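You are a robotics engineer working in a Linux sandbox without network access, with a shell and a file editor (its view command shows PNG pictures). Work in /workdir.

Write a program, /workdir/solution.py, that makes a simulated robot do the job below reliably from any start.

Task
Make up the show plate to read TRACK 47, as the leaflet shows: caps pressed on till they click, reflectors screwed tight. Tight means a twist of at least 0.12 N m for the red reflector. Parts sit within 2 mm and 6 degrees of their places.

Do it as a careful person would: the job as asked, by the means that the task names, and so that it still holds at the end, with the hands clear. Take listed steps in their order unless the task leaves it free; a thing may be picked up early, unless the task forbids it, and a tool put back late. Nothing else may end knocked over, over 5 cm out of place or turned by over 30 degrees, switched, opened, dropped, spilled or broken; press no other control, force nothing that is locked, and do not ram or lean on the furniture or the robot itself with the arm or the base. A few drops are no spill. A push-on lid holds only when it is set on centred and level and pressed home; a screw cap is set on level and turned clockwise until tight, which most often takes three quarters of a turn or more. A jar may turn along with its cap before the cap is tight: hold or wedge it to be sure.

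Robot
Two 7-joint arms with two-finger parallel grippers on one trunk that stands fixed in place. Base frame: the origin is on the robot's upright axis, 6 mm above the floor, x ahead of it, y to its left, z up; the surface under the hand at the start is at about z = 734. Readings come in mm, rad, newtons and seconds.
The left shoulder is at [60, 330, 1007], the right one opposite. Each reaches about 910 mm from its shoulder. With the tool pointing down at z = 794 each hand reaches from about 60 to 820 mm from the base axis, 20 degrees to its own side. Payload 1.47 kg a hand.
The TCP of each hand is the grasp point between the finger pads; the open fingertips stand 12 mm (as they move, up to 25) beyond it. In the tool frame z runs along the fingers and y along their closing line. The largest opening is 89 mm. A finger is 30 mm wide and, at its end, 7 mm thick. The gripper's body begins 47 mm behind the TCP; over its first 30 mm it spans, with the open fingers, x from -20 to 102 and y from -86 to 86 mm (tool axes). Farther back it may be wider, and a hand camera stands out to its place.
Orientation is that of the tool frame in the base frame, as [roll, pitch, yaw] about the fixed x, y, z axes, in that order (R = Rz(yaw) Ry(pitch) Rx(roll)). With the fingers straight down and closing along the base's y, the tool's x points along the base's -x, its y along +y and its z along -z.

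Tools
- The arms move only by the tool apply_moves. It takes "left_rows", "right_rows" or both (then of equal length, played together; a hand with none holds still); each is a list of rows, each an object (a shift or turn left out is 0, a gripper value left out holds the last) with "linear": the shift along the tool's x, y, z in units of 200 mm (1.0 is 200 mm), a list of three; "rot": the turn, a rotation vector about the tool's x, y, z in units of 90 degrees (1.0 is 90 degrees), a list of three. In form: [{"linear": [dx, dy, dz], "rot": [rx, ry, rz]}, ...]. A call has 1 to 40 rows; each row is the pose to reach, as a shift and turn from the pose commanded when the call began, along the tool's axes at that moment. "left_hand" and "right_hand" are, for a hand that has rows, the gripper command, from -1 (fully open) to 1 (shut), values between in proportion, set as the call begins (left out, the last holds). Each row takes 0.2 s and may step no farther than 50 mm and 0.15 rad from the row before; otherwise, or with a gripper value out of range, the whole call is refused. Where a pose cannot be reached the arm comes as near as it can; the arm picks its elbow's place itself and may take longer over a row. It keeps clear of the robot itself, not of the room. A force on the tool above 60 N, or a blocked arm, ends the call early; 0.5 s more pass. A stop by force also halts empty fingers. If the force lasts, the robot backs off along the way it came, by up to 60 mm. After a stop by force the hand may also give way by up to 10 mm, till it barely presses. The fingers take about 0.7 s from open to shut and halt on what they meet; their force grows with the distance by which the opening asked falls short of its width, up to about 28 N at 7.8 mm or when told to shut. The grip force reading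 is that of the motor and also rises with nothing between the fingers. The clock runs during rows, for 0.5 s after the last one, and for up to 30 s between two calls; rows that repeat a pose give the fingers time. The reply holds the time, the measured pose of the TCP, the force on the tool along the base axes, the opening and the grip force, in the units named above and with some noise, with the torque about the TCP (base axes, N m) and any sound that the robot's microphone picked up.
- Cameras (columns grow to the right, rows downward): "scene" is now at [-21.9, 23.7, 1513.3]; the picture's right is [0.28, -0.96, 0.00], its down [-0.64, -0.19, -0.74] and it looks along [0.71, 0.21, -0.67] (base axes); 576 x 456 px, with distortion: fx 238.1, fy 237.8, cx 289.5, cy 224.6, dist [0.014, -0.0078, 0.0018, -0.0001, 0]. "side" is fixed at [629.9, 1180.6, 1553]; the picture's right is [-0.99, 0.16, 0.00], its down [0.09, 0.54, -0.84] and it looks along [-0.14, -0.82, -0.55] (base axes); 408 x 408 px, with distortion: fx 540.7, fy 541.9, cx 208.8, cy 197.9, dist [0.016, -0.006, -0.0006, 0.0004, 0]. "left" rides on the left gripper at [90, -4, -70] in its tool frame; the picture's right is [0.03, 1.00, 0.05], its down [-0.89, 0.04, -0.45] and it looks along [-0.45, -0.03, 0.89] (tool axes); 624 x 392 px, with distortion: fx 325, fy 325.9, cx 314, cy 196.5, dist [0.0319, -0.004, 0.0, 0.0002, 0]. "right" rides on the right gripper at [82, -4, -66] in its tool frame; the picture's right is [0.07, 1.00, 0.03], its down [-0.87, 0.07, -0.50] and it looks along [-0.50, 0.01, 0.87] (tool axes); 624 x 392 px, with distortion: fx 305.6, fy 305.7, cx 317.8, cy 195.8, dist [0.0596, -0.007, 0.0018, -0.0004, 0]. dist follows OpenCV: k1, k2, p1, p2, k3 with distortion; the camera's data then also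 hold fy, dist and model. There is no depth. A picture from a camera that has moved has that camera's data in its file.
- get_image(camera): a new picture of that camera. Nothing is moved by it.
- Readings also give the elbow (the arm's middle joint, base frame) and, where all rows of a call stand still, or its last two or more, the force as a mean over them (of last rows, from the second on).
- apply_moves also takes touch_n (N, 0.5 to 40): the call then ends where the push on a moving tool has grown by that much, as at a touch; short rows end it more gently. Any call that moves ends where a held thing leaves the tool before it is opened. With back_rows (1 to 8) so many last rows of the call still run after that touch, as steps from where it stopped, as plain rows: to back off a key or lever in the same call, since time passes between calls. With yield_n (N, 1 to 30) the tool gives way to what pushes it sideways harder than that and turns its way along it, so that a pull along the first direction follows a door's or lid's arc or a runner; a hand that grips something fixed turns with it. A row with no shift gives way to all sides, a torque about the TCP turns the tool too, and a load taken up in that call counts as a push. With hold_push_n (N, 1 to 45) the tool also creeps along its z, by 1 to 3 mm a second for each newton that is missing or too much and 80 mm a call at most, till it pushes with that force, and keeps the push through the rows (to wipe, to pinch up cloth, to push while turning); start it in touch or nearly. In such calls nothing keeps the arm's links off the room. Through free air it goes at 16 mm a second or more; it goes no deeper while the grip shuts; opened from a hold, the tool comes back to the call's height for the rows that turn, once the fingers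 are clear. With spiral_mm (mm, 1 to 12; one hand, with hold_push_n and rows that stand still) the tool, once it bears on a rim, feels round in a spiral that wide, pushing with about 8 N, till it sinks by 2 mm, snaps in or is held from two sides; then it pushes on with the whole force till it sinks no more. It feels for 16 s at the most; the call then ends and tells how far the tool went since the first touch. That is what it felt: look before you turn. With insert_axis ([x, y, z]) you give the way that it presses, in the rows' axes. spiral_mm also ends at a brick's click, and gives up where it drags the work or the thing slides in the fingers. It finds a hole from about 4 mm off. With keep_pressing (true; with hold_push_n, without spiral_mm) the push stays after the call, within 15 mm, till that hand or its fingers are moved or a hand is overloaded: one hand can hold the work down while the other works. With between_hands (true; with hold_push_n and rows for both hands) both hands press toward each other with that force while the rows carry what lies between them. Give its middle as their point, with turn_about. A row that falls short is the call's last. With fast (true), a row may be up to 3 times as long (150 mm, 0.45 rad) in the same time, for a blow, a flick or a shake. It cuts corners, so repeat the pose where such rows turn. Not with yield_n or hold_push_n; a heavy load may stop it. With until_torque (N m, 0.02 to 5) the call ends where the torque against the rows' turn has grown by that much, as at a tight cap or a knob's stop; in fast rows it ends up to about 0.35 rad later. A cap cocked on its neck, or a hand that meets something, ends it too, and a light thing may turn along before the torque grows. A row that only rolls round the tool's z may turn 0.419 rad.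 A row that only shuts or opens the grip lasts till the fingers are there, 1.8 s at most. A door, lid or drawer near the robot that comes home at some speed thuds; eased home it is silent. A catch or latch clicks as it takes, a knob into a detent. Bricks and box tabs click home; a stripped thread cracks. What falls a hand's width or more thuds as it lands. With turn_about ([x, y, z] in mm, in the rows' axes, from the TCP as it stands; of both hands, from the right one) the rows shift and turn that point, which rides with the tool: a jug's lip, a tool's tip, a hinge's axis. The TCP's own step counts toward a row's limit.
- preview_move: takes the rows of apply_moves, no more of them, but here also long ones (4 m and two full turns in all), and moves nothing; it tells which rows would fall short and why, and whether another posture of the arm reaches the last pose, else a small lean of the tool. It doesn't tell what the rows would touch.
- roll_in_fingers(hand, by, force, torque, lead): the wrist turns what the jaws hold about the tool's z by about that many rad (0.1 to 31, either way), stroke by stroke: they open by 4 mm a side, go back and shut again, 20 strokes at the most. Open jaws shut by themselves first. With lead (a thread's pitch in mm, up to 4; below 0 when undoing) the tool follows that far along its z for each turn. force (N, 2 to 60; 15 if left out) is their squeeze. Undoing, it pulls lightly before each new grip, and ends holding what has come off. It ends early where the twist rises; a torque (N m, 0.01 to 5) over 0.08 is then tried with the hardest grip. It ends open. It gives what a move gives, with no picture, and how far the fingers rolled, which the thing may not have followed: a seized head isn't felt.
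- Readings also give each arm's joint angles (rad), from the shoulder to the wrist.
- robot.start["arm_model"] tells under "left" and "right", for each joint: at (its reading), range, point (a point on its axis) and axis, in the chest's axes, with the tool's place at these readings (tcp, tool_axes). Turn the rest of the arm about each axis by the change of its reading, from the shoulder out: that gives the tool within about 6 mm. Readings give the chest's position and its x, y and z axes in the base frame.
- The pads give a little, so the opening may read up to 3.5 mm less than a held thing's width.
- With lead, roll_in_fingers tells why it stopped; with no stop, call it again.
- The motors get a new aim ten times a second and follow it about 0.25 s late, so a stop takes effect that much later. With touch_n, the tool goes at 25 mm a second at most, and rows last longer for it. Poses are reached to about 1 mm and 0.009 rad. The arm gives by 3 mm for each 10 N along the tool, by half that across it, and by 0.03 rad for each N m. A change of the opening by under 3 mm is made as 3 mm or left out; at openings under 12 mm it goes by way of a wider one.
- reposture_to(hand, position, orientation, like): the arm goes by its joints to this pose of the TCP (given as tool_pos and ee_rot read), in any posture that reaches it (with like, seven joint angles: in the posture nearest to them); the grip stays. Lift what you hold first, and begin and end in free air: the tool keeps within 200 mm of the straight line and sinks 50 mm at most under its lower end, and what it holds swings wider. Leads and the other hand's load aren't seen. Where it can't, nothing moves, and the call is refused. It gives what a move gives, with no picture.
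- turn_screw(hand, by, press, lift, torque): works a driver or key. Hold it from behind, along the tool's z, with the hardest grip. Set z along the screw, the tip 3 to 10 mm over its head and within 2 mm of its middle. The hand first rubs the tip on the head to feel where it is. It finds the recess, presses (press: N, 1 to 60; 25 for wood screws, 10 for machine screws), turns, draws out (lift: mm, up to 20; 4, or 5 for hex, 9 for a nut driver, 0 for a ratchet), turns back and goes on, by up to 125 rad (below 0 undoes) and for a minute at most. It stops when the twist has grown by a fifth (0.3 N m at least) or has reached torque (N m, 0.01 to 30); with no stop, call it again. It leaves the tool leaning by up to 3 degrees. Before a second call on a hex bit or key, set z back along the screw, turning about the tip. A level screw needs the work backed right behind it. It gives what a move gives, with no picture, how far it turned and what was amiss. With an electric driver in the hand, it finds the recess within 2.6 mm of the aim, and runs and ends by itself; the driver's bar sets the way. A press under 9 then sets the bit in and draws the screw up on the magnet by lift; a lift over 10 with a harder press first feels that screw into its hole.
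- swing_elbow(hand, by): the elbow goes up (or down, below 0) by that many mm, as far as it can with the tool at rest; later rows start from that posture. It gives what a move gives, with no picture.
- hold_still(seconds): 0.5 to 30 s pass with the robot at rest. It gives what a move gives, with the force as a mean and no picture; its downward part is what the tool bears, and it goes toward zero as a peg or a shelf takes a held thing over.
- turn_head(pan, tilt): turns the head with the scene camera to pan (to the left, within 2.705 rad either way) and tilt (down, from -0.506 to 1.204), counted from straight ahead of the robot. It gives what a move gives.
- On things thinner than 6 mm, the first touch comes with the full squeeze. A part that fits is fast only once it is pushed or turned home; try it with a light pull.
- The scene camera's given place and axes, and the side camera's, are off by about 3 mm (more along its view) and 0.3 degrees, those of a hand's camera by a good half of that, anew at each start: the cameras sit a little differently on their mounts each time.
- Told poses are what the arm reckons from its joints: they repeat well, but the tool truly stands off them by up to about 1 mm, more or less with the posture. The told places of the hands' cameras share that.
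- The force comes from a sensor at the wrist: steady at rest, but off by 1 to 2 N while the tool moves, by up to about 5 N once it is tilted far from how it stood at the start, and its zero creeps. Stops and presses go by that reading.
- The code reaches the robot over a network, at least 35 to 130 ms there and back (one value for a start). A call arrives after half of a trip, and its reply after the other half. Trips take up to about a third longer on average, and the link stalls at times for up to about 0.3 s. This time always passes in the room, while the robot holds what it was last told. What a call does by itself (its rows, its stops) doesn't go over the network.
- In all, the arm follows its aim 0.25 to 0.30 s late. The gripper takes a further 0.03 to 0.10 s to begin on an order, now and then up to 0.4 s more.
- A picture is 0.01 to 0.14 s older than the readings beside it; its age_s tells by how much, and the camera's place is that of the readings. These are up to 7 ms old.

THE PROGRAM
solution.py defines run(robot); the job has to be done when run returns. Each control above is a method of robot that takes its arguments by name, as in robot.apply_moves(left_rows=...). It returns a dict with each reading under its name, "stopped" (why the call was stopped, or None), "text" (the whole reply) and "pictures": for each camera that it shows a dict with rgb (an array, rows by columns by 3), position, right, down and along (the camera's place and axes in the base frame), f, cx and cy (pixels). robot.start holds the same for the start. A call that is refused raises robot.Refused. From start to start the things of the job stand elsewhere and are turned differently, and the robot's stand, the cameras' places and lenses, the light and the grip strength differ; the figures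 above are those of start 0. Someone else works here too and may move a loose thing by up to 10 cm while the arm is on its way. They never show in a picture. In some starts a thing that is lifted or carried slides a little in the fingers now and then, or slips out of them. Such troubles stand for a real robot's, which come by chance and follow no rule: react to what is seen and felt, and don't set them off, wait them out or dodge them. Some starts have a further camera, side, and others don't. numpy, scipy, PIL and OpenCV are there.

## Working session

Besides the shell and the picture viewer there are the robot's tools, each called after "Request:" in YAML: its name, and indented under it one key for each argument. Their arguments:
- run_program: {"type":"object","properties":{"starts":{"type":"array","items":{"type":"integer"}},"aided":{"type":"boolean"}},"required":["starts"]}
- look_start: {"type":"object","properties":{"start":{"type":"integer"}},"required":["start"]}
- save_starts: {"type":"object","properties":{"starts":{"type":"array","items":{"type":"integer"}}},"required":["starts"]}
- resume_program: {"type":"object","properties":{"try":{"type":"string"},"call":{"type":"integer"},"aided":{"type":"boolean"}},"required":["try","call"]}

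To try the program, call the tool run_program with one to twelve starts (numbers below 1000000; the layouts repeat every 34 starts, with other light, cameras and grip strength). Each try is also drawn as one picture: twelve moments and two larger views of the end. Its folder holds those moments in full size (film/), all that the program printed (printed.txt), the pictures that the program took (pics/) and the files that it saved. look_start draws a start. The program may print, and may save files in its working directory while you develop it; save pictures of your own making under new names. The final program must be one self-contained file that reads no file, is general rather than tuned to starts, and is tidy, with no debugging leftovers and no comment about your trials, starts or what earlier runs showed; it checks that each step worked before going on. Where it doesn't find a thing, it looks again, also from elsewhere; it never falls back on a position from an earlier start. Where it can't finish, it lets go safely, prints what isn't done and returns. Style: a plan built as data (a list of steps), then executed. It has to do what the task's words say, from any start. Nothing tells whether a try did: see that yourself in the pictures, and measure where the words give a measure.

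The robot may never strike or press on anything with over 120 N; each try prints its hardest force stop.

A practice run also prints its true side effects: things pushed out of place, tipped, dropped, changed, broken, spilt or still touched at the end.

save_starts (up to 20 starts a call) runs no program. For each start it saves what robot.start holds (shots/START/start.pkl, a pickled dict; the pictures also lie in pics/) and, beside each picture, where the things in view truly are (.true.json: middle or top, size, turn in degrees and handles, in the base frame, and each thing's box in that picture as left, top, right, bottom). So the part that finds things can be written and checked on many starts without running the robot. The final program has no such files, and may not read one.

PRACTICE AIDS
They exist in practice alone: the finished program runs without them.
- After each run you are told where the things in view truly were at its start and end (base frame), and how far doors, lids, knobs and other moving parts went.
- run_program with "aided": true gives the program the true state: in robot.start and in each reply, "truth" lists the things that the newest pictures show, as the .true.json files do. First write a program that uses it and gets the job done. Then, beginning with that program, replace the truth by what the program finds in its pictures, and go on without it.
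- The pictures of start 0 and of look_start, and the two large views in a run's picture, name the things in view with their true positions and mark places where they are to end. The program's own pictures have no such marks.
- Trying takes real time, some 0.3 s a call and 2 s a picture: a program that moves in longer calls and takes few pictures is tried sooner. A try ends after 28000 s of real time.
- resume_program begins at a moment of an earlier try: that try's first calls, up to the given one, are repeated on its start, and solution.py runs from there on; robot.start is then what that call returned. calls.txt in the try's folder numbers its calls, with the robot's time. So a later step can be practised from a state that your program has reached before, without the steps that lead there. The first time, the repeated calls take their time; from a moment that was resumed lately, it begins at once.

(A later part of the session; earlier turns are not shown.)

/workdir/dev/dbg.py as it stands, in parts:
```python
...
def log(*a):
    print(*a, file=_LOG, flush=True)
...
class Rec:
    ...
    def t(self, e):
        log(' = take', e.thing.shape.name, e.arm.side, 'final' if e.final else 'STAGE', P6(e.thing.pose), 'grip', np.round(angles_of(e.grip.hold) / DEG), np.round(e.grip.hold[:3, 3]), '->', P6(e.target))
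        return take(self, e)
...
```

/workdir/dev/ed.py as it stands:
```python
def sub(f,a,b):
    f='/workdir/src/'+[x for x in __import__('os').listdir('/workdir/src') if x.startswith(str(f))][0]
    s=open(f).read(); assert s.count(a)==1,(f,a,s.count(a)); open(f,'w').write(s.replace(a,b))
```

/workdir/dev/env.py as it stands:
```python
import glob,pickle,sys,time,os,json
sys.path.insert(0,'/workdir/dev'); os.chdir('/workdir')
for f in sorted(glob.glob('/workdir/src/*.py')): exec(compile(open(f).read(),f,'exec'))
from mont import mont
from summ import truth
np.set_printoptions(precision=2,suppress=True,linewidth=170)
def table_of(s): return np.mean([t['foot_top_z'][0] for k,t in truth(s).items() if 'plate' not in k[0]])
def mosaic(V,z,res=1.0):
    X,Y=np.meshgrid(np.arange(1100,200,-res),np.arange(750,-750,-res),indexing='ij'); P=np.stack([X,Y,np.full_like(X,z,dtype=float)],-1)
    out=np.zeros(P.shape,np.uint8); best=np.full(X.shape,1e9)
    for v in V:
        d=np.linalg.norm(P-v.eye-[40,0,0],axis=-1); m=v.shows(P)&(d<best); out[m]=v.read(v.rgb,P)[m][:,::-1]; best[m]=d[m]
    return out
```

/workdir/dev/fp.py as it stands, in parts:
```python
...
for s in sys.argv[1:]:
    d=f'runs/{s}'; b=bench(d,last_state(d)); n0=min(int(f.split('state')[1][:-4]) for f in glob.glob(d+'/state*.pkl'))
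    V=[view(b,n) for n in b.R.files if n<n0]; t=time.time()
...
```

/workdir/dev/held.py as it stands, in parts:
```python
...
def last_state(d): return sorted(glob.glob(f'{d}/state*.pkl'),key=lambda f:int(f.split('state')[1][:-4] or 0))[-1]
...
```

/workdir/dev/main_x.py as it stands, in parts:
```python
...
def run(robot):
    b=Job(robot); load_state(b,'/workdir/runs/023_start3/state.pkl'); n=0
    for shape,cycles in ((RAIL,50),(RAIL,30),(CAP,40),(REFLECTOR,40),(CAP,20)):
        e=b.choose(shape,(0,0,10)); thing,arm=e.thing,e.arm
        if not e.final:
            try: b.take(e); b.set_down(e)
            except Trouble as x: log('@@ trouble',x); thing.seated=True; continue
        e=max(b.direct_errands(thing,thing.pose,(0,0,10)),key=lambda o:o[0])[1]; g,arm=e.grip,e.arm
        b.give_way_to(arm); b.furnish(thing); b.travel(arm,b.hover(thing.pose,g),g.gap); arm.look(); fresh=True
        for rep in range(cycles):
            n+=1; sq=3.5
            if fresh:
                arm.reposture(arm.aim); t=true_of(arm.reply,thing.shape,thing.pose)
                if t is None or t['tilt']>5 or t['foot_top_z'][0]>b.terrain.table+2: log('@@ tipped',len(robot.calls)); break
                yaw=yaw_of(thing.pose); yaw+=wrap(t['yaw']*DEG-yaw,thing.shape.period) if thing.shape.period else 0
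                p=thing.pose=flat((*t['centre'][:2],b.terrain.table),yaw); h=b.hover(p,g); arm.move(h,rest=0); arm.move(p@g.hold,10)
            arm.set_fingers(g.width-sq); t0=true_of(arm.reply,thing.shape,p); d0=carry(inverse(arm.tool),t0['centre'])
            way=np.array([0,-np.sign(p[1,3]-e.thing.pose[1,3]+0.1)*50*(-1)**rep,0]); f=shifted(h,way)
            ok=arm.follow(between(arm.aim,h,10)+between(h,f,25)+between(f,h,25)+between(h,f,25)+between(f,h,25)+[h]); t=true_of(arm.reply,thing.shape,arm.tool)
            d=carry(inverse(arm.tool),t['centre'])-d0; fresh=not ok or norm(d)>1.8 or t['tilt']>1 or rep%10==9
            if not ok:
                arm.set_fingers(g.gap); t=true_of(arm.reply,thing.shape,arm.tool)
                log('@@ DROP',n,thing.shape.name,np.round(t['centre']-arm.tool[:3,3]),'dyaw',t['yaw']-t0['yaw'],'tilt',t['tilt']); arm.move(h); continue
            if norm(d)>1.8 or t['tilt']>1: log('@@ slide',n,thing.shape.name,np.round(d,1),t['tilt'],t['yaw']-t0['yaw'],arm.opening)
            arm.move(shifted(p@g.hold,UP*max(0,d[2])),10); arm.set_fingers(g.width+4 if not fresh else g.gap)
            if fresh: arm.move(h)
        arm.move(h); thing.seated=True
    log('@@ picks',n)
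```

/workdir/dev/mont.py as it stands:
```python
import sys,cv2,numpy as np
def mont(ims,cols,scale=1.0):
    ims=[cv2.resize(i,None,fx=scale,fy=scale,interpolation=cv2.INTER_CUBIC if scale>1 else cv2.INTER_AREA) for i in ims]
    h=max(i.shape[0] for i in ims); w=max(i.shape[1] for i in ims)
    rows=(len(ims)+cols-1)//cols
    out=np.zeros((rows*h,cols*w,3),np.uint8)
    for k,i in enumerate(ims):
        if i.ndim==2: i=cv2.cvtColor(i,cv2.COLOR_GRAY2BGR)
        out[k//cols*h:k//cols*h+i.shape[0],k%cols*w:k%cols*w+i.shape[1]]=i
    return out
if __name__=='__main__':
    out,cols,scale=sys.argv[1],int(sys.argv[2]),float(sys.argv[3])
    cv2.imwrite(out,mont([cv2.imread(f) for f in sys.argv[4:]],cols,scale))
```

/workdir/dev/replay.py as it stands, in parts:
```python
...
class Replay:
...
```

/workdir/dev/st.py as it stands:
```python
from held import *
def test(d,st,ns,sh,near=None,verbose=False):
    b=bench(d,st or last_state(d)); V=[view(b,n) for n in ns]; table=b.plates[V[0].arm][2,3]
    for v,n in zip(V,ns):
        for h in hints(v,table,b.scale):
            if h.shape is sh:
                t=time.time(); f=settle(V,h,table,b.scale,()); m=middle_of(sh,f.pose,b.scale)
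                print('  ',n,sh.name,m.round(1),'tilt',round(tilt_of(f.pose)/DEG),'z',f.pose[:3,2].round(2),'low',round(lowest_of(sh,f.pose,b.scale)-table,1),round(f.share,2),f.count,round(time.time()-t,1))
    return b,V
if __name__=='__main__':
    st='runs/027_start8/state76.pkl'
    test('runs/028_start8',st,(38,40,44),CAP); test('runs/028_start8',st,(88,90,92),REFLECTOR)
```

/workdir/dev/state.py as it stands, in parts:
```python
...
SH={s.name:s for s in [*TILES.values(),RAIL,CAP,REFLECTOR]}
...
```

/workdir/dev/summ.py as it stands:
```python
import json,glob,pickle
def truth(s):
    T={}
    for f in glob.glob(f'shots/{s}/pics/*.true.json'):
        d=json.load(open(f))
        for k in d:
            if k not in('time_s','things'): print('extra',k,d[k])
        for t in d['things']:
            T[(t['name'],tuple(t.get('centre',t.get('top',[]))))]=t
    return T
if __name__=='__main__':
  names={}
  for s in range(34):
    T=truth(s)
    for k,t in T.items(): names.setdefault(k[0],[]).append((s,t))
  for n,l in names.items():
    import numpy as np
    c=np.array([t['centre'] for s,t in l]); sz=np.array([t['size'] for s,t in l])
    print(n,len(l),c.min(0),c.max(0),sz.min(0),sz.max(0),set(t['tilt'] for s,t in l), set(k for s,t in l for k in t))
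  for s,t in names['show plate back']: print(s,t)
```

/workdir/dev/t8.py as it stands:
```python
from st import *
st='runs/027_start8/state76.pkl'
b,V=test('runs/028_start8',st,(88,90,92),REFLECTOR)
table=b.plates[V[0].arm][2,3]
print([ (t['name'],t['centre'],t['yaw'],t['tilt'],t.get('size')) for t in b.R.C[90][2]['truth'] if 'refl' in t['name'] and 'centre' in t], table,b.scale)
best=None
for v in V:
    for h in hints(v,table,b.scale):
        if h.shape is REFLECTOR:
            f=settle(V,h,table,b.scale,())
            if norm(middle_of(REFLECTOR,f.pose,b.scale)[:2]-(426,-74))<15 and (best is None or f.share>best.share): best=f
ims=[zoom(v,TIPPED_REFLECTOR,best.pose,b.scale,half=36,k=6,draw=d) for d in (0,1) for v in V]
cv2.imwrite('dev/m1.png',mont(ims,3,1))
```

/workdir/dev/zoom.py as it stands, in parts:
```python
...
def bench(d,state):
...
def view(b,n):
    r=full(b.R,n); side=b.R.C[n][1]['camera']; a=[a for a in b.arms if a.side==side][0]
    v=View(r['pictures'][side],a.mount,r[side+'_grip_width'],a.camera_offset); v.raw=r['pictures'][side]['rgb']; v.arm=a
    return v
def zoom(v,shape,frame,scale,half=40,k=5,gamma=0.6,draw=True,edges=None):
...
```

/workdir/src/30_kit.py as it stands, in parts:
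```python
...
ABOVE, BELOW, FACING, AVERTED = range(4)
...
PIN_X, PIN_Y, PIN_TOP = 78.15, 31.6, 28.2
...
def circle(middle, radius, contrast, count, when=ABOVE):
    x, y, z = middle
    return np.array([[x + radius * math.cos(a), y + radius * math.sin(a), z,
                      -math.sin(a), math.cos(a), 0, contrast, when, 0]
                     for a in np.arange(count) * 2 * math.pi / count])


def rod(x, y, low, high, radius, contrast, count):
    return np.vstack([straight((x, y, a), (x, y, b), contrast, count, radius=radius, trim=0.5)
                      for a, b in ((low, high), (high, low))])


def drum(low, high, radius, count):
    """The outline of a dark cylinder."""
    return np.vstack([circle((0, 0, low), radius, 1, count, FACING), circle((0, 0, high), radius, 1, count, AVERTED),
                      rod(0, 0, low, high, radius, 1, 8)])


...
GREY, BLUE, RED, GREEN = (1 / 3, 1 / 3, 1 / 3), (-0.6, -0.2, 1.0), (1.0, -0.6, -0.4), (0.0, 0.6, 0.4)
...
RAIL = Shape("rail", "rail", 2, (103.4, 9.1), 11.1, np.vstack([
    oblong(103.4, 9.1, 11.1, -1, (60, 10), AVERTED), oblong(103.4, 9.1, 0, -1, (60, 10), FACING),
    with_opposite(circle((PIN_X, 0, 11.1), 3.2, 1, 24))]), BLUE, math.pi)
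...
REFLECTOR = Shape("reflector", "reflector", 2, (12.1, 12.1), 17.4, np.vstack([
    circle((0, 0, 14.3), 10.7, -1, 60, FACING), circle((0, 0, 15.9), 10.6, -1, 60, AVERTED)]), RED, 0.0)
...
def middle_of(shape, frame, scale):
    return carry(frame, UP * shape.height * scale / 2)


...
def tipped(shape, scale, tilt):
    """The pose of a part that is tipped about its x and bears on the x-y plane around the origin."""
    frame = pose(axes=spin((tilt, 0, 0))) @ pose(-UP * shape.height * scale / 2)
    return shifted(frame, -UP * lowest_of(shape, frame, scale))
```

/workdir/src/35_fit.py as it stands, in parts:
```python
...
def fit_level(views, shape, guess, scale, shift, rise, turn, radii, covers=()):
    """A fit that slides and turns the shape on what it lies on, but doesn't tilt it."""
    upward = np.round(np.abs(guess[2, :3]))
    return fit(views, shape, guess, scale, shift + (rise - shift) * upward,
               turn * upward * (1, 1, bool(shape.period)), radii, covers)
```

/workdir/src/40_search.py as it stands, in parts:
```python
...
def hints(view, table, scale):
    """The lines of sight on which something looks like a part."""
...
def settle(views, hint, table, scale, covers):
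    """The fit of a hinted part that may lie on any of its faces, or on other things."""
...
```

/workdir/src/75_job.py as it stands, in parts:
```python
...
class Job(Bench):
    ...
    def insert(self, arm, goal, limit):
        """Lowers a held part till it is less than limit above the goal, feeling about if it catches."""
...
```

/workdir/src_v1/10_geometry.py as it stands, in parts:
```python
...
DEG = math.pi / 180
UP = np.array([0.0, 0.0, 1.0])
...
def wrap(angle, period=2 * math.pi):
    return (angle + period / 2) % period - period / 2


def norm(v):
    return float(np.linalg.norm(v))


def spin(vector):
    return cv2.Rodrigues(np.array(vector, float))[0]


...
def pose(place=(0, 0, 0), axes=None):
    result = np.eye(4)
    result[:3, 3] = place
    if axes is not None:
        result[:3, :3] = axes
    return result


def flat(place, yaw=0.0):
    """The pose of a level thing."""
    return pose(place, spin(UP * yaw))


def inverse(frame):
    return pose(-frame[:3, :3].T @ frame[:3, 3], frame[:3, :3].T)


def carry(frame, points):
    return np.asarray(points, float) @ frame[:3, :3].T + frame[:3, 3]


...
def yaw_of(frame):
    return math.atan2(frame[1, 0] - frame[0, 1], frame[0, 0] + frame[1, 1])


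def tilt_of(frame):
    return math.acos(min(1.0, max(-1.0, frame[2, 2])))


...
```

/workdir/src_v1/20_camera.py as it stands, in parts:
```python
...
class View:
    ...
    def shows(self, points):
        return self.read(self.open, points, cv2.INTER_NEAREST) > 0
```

View /workdir/dev/m1.png

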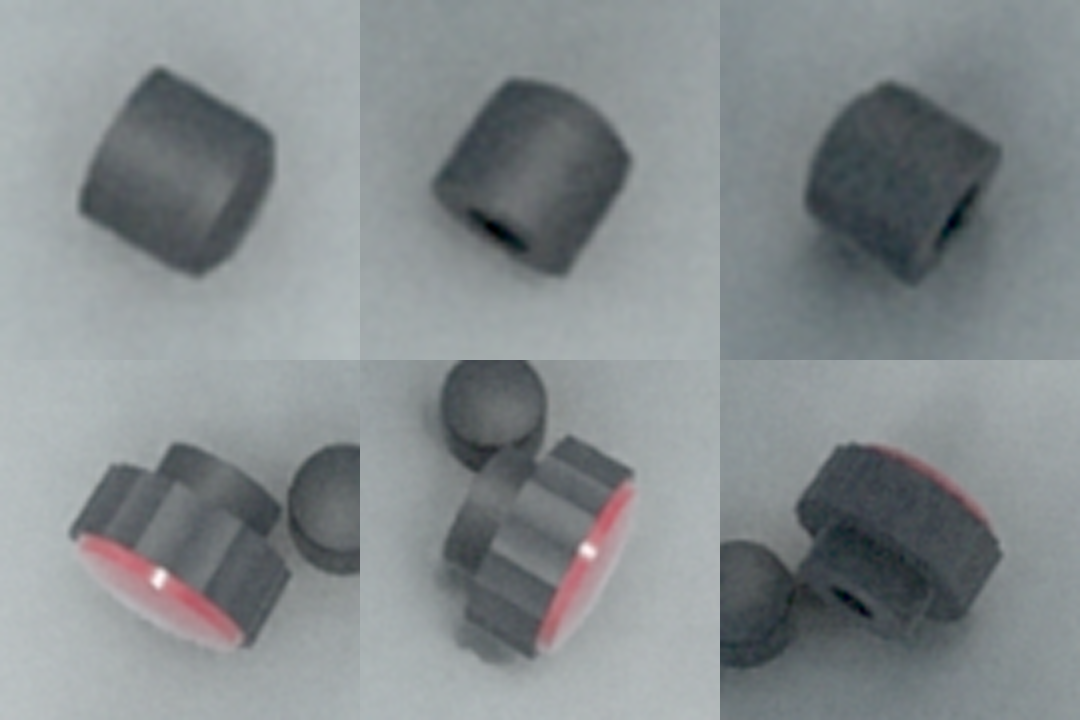

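```bash
cd /workdir && python3 dev/t8.py
```

```text
   88 reflector [420.8 -76.6 759.5] tilt 86 z [-0.06 -1.    0.08] low -1.5 0.31 321 0.9
   88 reflector [ 576.6 -114.9  770.5] tilt 114 z [-0.06  0.91 -0.41] low 7.1 0.38 91 0.4
   90 reflector [202.2  -8.2 776.5] tilt 0 z [0. 0. 1.] low 20.0 0.0 34 0.1
   90 reflector [425.4 -74.5 759.7] tilt 95 z [-0.02  1.   -0.09] low -2.4 0.59 297 0.9
   92 reflector [426.   14.3 756.6] tilt 180 z [ 0. -0. -1.] low 0.1 0.75 140 0.5
   92 reflector [484.2  11.2 742.5] tilt 93 z [-0.97 -0.22 -0.04] low -18.4 0.5 105 0.5
   92 reflector [192.9 -44.  776.5] tilt 0 z [0. 0. 1.] low 20.0 0.0 49 0.1
   92 reflector [534.8 -49.4 746.2] tilt 51 z [ 0.78 -0.    0.62] low -16.3 0.36 120 0.6
   92 reflector [425.4 -74.2 759.5] tilt 90 z [0.02 1.   0.  ] low -0.2 0.46 296 0.9
[('red reflector', [426.0, 15.0, 756.0], -87.0, 180, [24.0, 24.0, 17.0]), ('red reflector', [426.0, -74.0, 760.0], 180.0, 90, [24.0, 24.0, 17.0])] 748.0874489750329 0.9665558057127048
```

View /workdir/dev/m1.png

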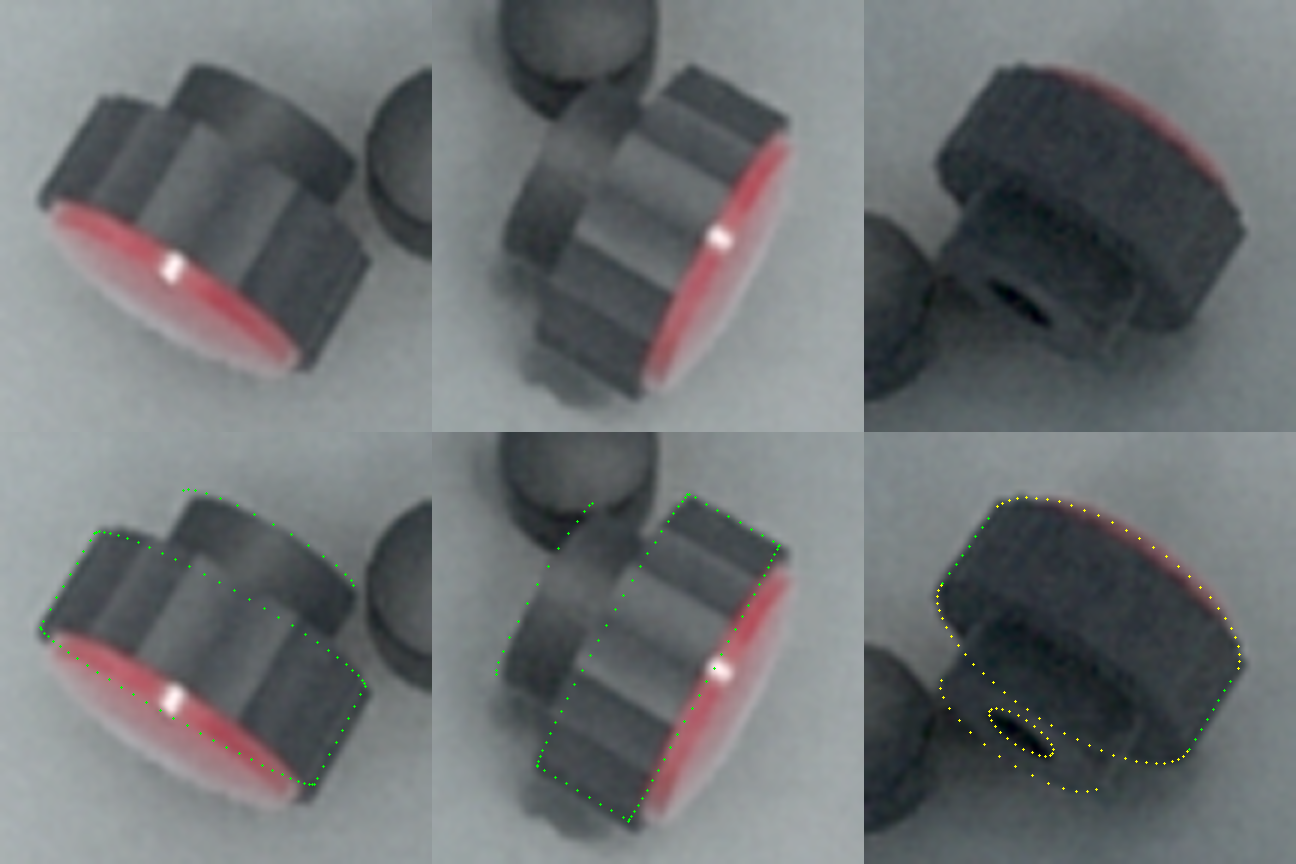

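```bash
cd /workdir && cat > dev/t8.py <<'E'
from st import *
import env
st='runs/027_start8/state76.pkl'
b=bench('runs/028_start8',st); V=[view(b,n) for n in (88,90,92)]; table=b.plates[V[0].arm][2,3]
G=flat((425.4,-74.3,table),math.pi)@tipped(REFLECTOR,b.scale,90*DEG); print(G[:3,2])
res=[]
for lo,hi,r,hub,z0 in itertools.product((5.5,6,6.5),(14,14.5,15),(12,12.3),(7.2,7.6),(0,)):
    env.TIPPED_REFLECTOR=REFLECTOR._replace(tint=GREEN,edges=np.vstack([drum(lo,hi,r,40),circle((0,0,z0),hub,1,40,FACING),rod(0,0,0,3,hub,1,4),circle((0,0,0),2.6,1,24,BELOW)]))
    f=fit_level(V,REFLECTOR,G,b.scale,3,0.3,0.3,(7,5,3,2,1.5)); res.append((round(f.share,2),lo,hi,r,hub,middle_of(REFLECTOR,f.pose,b.scale).round(1).tolist()))
for r in sorted(res)[-6:]: print(r)
E
python3 dev/t8.py
```

```text
[0. 1. 0.]
(0.66, 6.5, 15, 12.3, 7.2, [425.4, -74.5, 759.2])
(0.67, 5.5, 15, 12.3, 7.6, [425.3, -74.2, 759.1])
(0.67, 6.5, 14.5, 12.3, 7.6, [425.3, -74.2, 759.2])
(0.7, 6.5, 15, 12.3, 7.6, [425.3, -74.4, 759.1])
(0.73, 6, 14.5, 12.3, 7.6, [425.3, -74.2, 759.1])
(0.73, 6, 15, 12.3, 7.6, [425.3, -74.3, 759.1])
```

```bash
cd /workdir && python3 - <<'E'
import sys; sys.path.insert(0,'dev')
from ed import sub
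sub(30,"""    drum(6.3, 14.3, 12, 60), circle((0, 0, 0), 7.6, 1, 30, FACING), circle((0, 0, 0), 3, 1, 24, BELOW)]))""",
"""    drum(6, 14.7, 12.3, 40), circle((0, 0, 0), 7.6, 1, 40, FACING), rod(0, 0, 0, 3, 7.6, 1, 4),
    circle((0, 0, 0), 2.6, 1, 24, BELOW)]))""")
E
dev/D 027_start27 021_start3 | cut -c1-220; grep -n "^   #15[6-9][0-9] pic\|^   #16[0-9][0-9] pic" runs/027_start27/log.txt | head -20; dev/V 027_start27 1560 1590
```

```text
start27 #79 tile T lf 180/-0/0 the tile T has moved | from [425   4 748] hand [417   4 817] | lies ([515.0, -23.0, 752.0], 10.0, 0)
start27 #983 rail rf 0/-0/0 as slid in the fingers | from [ 730 -129  748] hand [563 -91 818] | lies ([563.0, -103.0, 792.0], -95.0, 1)
start27 #1571 rail rf 0/-0/0 ed from the right hand | from [ 728 -130  748] hand [ 645 -101  819] | lies ([627.0, -97.0, 762.0], -95.0, 0)
start3 #117 tile T lf 180/-0/0 is in the fingers' way | from [632 237 736] hand [636 244 768] | lies ([599.0, 276.0, 742.0], -118.0, 0)
start3 #166 tile R lf 0/-0/0 ped from the left hand | from [443 -53 737] hand [442 -52 808] | lies ([444.0, -53.0, 742.0], 118.0, 0)
start3 #230 tile A lf 180/-0/0 the tile A has moved | from [478 -34 737] hand [478 -34 806] | lies ([473.0, -33.0, 742.0], 2.0, 0)
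start3 #441 rail lf 180/-0/0 ped from the left hand | from [476  -3 737] hand [476  -3 809] | lies ([473.0, -4.0, 746.0], -96.0, 90)
start3 #463 rail lS 0/-0/-6 ped from the left hand | from [670 -35 736] hand [555  66 806] | lies ([473.0, -4.0, 746.0], -96.0, 90)
2225:   #1561 pic
2233:   #1566 pic
2246:   #1576 pic
2252:   #1580 pic
2257:   #1582 pic
2261:   #1584 pic
2265:   #1586 pic
2268:   #1588 pic
2273:   #1590 pic
2275:   #1592 pic
2278:   #1594 pic
2280:   #1596 pic
2283:   #1598 pic
2285:   #1600 pic
2288:   #1602 pic
2290:   #1604 pic
2295:   #1608 pic
2299:   #1612 pic
2303:   #1615 pic
2305:   #1617 pic
```

View /workdir/dev/m1.png

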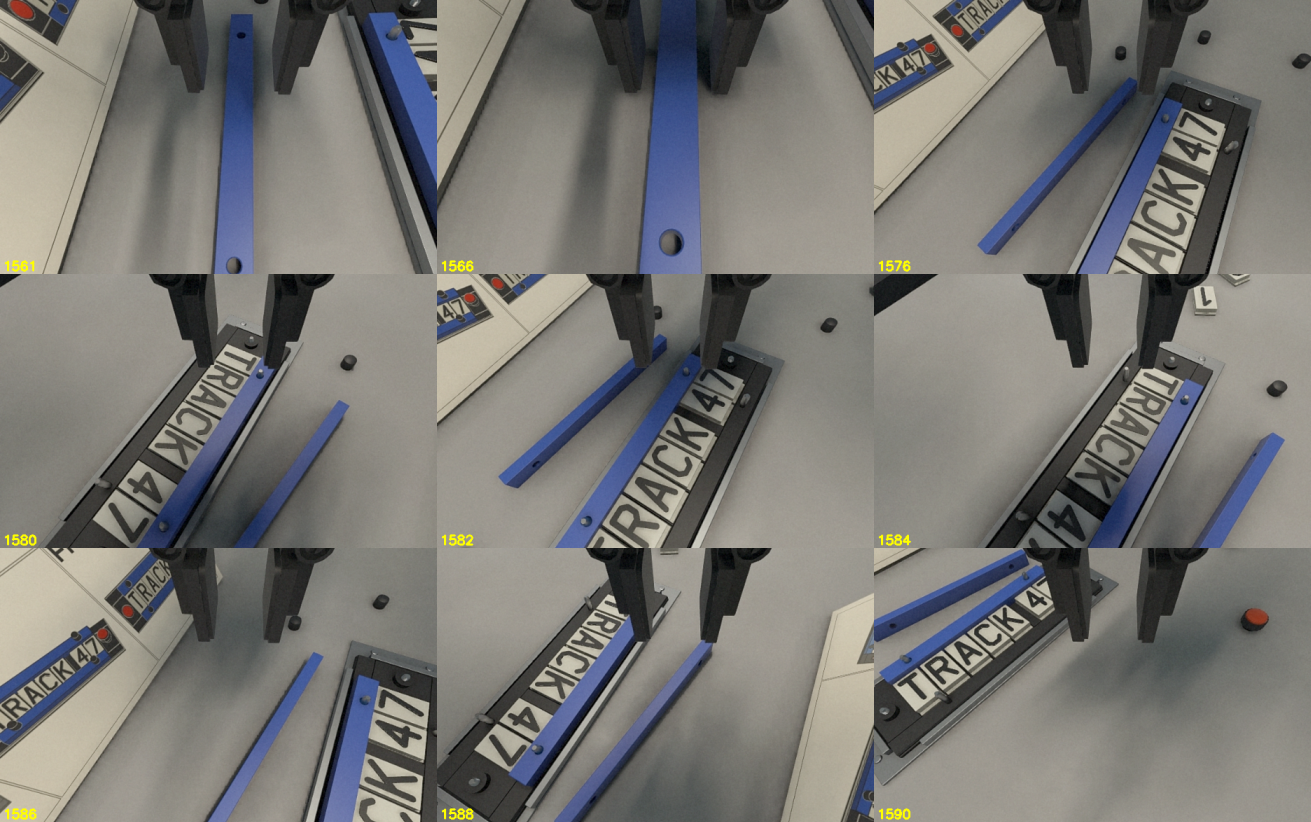

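```bash
cd /workdir && cat > dev/t8.py <<'E'
from st import *
b,V=test('runs/027_start27',None,(1576,1580,1582,1588,1590),RAIL)
table=b.plates[V[0].arm][2,3]
print([ (t['name'],t['centre'],t['yaw'],t['tilt'],t.get('size')) for t in b.R.C[1582][2]['truth'] if 'rail' in t['name'] and 'centre' in t], table,b.scale)
fs=[settle(V,h,table,b.scale,()) for h in hints(V[2],table,b.scale) if h.shape is RAIL]
f=max((f for f in fs if tilt_of(f.pose)>1),key=lambda f:f.share)
ims=[]
for n in (1576,1580,1582,1588,1590,1592,1594,1596,1598,1600,1602,1604):
    v=view(b,n)
    for x in (-PIN_X,PIN_X):
        P=f.pose@pose((x*b.scale,0,0))
        if v.shows([P[:3,3]])[0]:
            e=carry(inverse(P),v.eye); e/=norm(e)
            if abs(e[2])>0.3:
                im=zoom(v,RAIL,P,b.scale,half=16,k=8,draw=False); cv2.putText(im,f'{n} {e[2]:.2f}',(4,20),0,0.6,(0,255,255),2); ims.append(im)
cv2.imwrite('dev/m1.png',mont(ims[:15],5,1))
E
python3 dev/t8.py
```

```text
   1576 rail [ 624.  -125.5  762.6] tilt 2 z [ 0.03 -0.    1.  ] low 9.0 0.57 730 0.3
   1576 rail [ 690.1 -115.   756.5] tilt 90 z [-0.97  0.25  0.  ] low -0.4 0.68 700 0.3
   1576 rail [ 690.1 -115.   756.5] tilt 90 z [-0.97  0.25  0.  ] low -0.4 0.68 701 0.2
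   1580 rail [626.5 -97.3 762.5] tilt 1 z [ 0.02 -0.    1.  ] low 9.0 0.75 711 0.2
   1580 rail [626.5 -97.3 762.5] tilt 1 z [ 0.02 -0.    1.  ] low 9.0 0.76 711 0.2
   1582 rail [ 625.7 -107.9  762.5] tilt 1 z [-0.01  0.    1.  ] low 9.0 0.55 720 0.2
   1582 rail [626.6 -97.3 762.5] tilt 1 z [-0.01  0.    1.  ] low 9.0 0.74 711 0.2
   1588 rail [ 690.1 -115.   756.5] tilt 90 z [-0.97  0.25  0.  ] low -0.4 0.69 701 0.2
   1588 rail [ 690.1 -115.   756.5] tilt 90 z [-0.97  0.25  0.  ] low -0.4 0.68 700 0.2
   1590 rail [626.5 -97.2 762.6] tilt 1 z [ 0.02 -0.    1.  ] low 9.0 0.75 711 0.3
   1590 rail [626.8 -94.  762.6] tilt 2 z [ 0.03 -0.    1.  ] low 9.0 0.63 701 0.2
[('clamp rail', [627.0, -97.0, 762.0], -95.0, 0, [207.0, 18.0, 11.0]), ('clamp rail', [691.0, -114.0, 756.0], -104.0, 90, [207.0, 18.0, 11.0])] 747.7149292229655 1.0012704049722763Traceback (most recent call last):
  File "/workdir/dev/t8.py", line 6, in <module>
    f=max((f for f in fs if tilt_of(f.pose)>1),key=lambda f:f.share)
ValueError: max() iterable argument is empty
```

View /workdir/dev/m1.png

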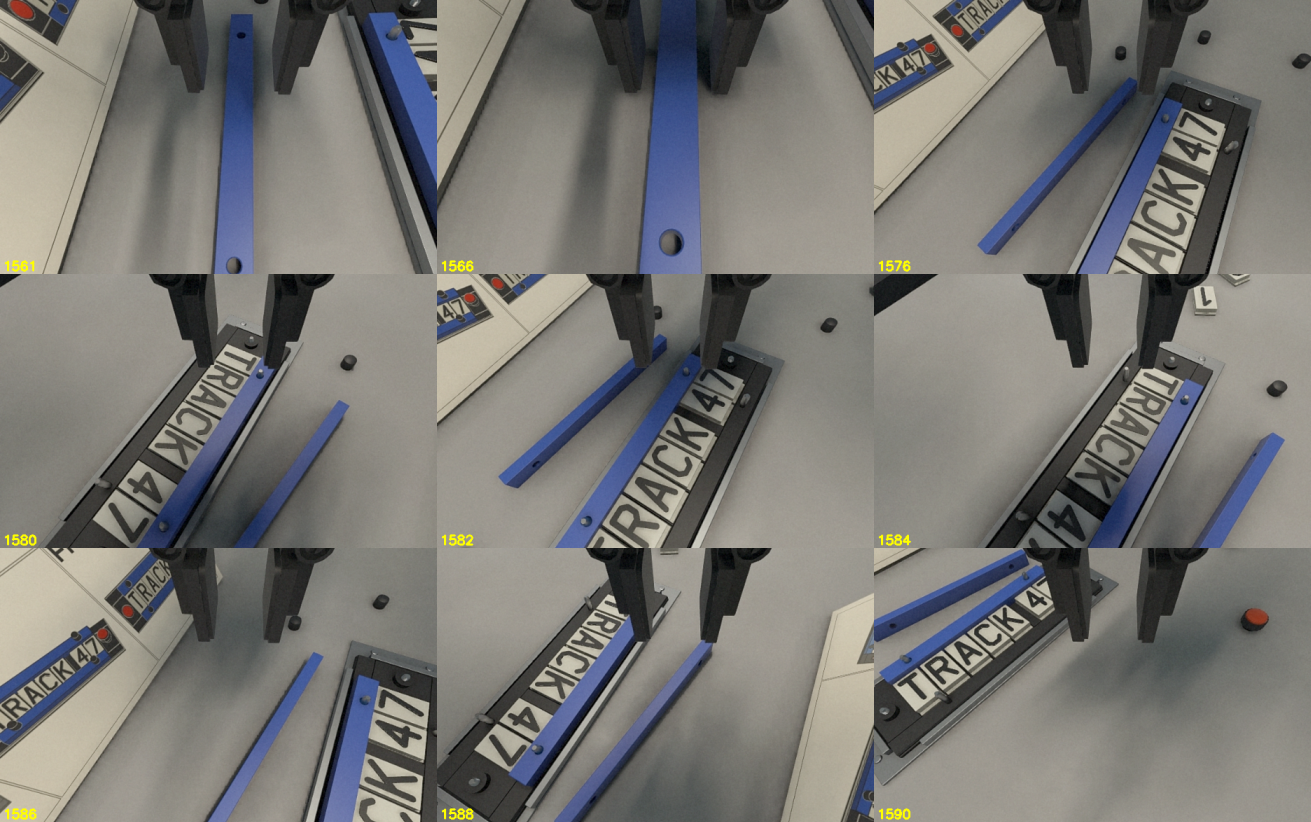

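```bash
cd /workdir && sed -i 's/hints(V\[2\]/hints(V[0]/' dev/t8.py && python3 dev/t8.py >/dev/null; python3 - <<'E'
import json,glob,collections
c=collections.Counter()
for f in glob.glob('/workdir/shots/*/pics/*scene.true.json')+glob.glob('/workdir/shots/*/*scene.true.json'):
    d=json.load(open(f)); d=d if isinstance(d,list) else d.get('things',d)
    for t in d:
        if isinstance(t,dict) and 'tilt' in t and any(k in t['name'] for k in ('rail','cap','reflector','tile')): c[(t['name'].split()[-1],t['tilt'])]+=1
print(c)
E
```

```text
Counter({('tile', 0): 573, ('cap', 0): 292, ('rail', 0): 148, ('reflector', 0): 148})
```

View /workdir/dev/m1.png

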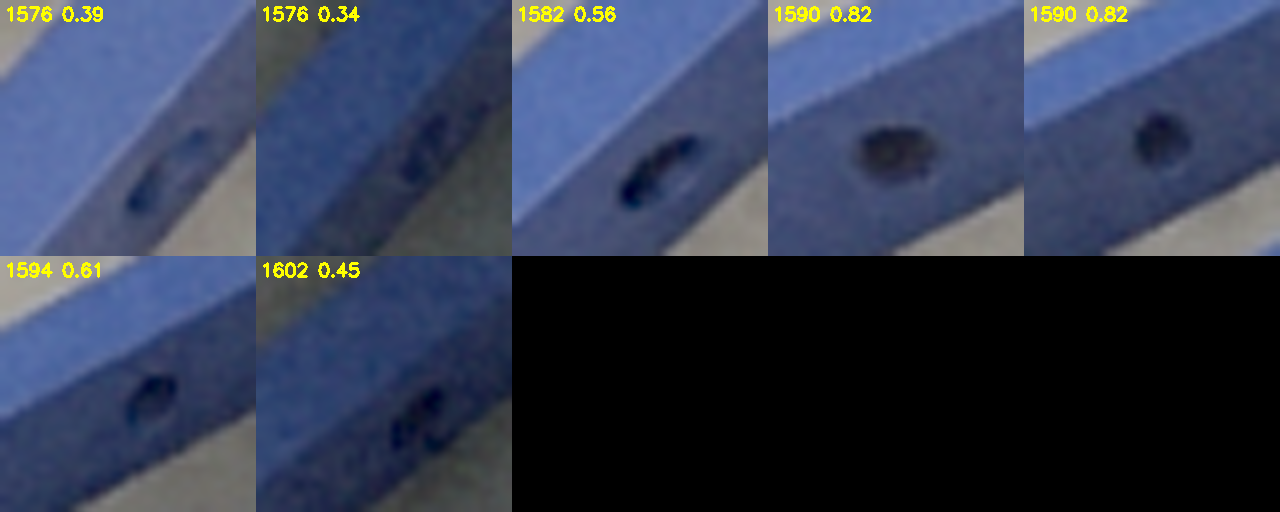

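```bash
cd /workdir && ls runs/021_start3/*.pkl | head -30 | tr '\n' ' '; cat > dev/t8.py <<'E'
from st import *
d='runs/021_start3'
b=bench(d,last_state(d) if glob.glob(d+'/state*.pkl') else last_state('runs/023_start3'))
ns=[n for n in b.R.files if n>463 and b.R.files[n]]
T={tuple(t['centre']):t for n in ns for t in b.R.C[n][2]['truth'] if 'rail' in t['name'] and 'centre' in t and t['tilt']==90}; print([(k,t['yaw']) for k,t in T.items()])
ims=[]
for c,t in T.items():
    F=pose(c,spin(UP*t['yaw']*DEG)@spin((90*DEG,0,0)))@pose((0,0,-5.5)); L=[]
    for n in ns[:40]:
        v=view(b,n)
        for x in (-PIN_X,PIN_X):
            P=F@pose((x*b.scale,0,0))
            if v.shows([P[:3,3]])[0]:
                e=carry(inverse(P),v.eye); L.append((e[2]/norm(e)**2,n,zoom(v,RAIL,P,b.scale,half=16,k=8,draw=False),e[2]/norm(e),norm(e)))
    L.sort(key=lambda l:l[0])
    for m,n,im,e,r in L[:2]+L[-2:]:
        cv2.putText(im,f'{n} {e:.2f} {r:.0f}',(4,20),0,0.6,(0,255,255),2); ims.append(im)
cv2.imwrite('dev/m1.png',mont(ims[:8],4,0.8))
E
python3 dev/t8.py
```

```text
runs/021_start3/calls.pkl [((649.0, 0.0, 746.0), -88.0), ((473.0, -4.0, 746.0), -96.0)]
```

View /workdir/dev/m1.png

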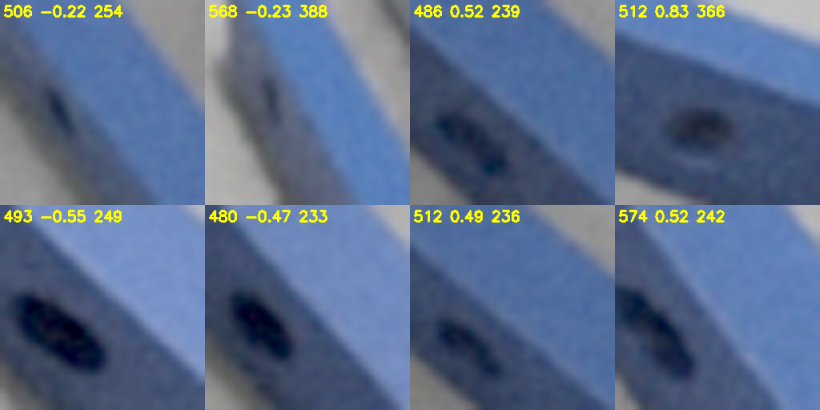

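```bash
cd /workdir && python3 - <<'E'
import re,glob,numpy as np,collections
D=collections.defaultdict(list)
for f in glob.glob('runs/02[67]_start*/log.txt'):
    for l in open(f):
        m=re.match(r'  fit\[held_pose\] (\w+).* share ([\d.]+)/\d+ d \[(.*?)\]',l)
        if m: D[m[1]].append([*map(float,m[3].split()),float(m[2])])
for k,v in D.items():
    v=np.array(v); n=np.linalg.norm(v[:,:3],axis=1); print(k,len(v),'shift pct50/90',np.percentile(n,[50,90]).round(2),'top',np.sort(n)[-8:].round(1),'share low',np.sort(v[:,3])[:6])
E
```

```text
tile 150 shift pct50/90 [0.33 0.68] top [0.8 0.8 0.9 0.9 1.1 1.3 2.6 2.7] share low [0.37 0.38 0.39 0.39 0.39 0.4 ]
rail 81 shift pct50/90 [0.58 0.94] top [1.  1.1 1.2 1.3 1.3 1.4 1.4 2.2] share low [0.27 0.36 0.4  0.4  0.41 0.41]
cap 52 shift pct50/90 [0.34 0.81] top [0.8 0.8 0.8 1.  1.1 1.1 1.2 1.3] share low [0.62 0.7  0.76 0.78 0.82 0.84]
reflector 20 shift pct50/90 [0.27 0.53] top [0.3 0.3 0.3 0.3 0.4 0.5 0.7 1. ] share low [0.81 0.81 0.86 0.88 0.88 0.88]
```

```bash
cd /workdir && cat > dev/t8.py <<'E'
from st import *
for d in sorted(glob.glob('runs/02[67]_start*')):
    s=pickle.load(open(last_state(d),'rb')); a,b=s['plates']; print(d[5:],(b-a)[:3,3].round(1),round(wrap(yaw_of(b)-yaw_of(a))/DEG,2),round(s['scale'],3),end=' | ')
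print()
for d,n,sh in (('027_start12',159,None),('027_start33',111,None)):
    R=Replay('runs/'+d); ns=[k for k in R.files if k>n][:2]
    L=[l for l in open(f'runs/{d}/log.txt') if l.startswith('==')][-1]; sh=SH[L[3:9]]
    b,V=test('runs/'+d,None,ns,sh)
    print(sh.name,[(t['name'],t['centre'],t['yaw'],t['tilt']) for t in b.R.C[ns[0]][2]['truth'] if 'tile' in t['name'] and 'centre' in t and t['centre'][2]>b.terrain.table+8])
E
python3 dev/t8.py
```

```text
026_start0 [-0.9  1.1 -0.7] 0.09 1.017 | 026_start12 [-0.1 -0.   0.2] -0.03 1.015 | 026_start28 [ 0.9 -0.5  0.2] 0.02 1.002 | 026_start4 [-1.8  0.6 -0.5] 0.05 0.999 | 026_start9 [ 1.8 -1.7  0.9] -0.23 0.992 | 027_start0 [-1.   1.  -0.4] 0.09 1.016 | 027_start1 [ 0.6 -0.7  0.9] -0.03 1.0 | 027_start12 [-0.2  0.  -0.1] -0.1 1.015 | 027_start27 [-0.6 -0.  -0.1] -0.0 1.001 | 027_start33 [ 0.5 -0.3  0.2] -0.12 1.013 | 027_start6 [ 0.6 -0.4  0.1] -0.04 1.008 | 027_start8 [-0.1 -0.4 -0.3] -0.02 0.967 | 027_start9 [ 1.8 -2.   1. ] -0.23 0.992 | 
   164 tile R [609.2   7.4 760.5] tilt 4 z [-0.07 -0.01  1.  ] low 6.8 0.96 466 0.1
   168 tile R [609.2   7.4 760.5] tilt 4 z [-0.07 -0.01  1.  ] low 6.8 0.96 466 0.1
tile R [('letter t tile', [599.0, 35.0, 758.0], -85.0, 0), ('letter r tile', [609.0, 7.0, 760.0], -84.0, 4)]
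   116 tile T [644.8  14.5 760.6] tilt 7 z [-0.02 -0.11  0.99] low 6.0 0.97 334 0.1
   120 tile T [644.8  14.5 760.7] tilt 7 z [-0.02 -0.12  0.99] low 6.0 0.97 334 0.1
tile T [('letter t tile', [645.0, 14.0, 761.0], -97.0, 7)]
```

```bash
cd /workdir && python3 - <<'E'
import re,glob,numpy as np,collections,pickle
for d in sorted(glob.glob('runs/02[67]_start*')):
    s=pickle.load(open(glob.glob(d+'/state*.pkl')[0],'rb')); dz=s['plates'][1][2,3]-s['plates'][0][2,3]; side=None; v=[]
    for l in open(d+'/log.txt'):
        if l.startswith(' = take'): side='right' in l
        m=re.match(r'  gap\[touch_table\] \w+ (.*)',l)
        if m and side is not None: v.append(float(m[1])-dz*side)
    v=np.sort(v).round(1); print(d[5:],v[:2],v[-3:],end=' | ')
E
```

```text
026_start0 [-0.2 -0.2] [0.4 0.5 0.7] | 026_start12 [-0.1 -0. ] [0.2 0.2 0.3] | 026_start28 [-0.4 -0.4] [0.5 0.5 0.6] | 026_start4 [-0.3 -0.2] [0.6 0.7 2.1] | 026_start9 [-1.  -0.6] [0.1 0.2 0.3] | 027_start0 [-0.1 -0.1] [0.3 0.3 0.5] | 027_start1 [-0.4 -0.3] [0.2 0.3 0.3] | 027_start12 [-0.3 -0.2] [-0.2 -0.2 -0.1] | 027_start27 [-0.4 -0.3] [0.1 0.1 0.2] | 027_start33 [-0.4] [-0.4] | 027_start6 [-0.4 -0.3] [0.1 0.2 0.2] | 027_start8 [-0.6 -0.5] [0.2 0.2 0.2] | 027_start9 [-0.7 -0.5] [0.4 0.4 0.5] | 
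```

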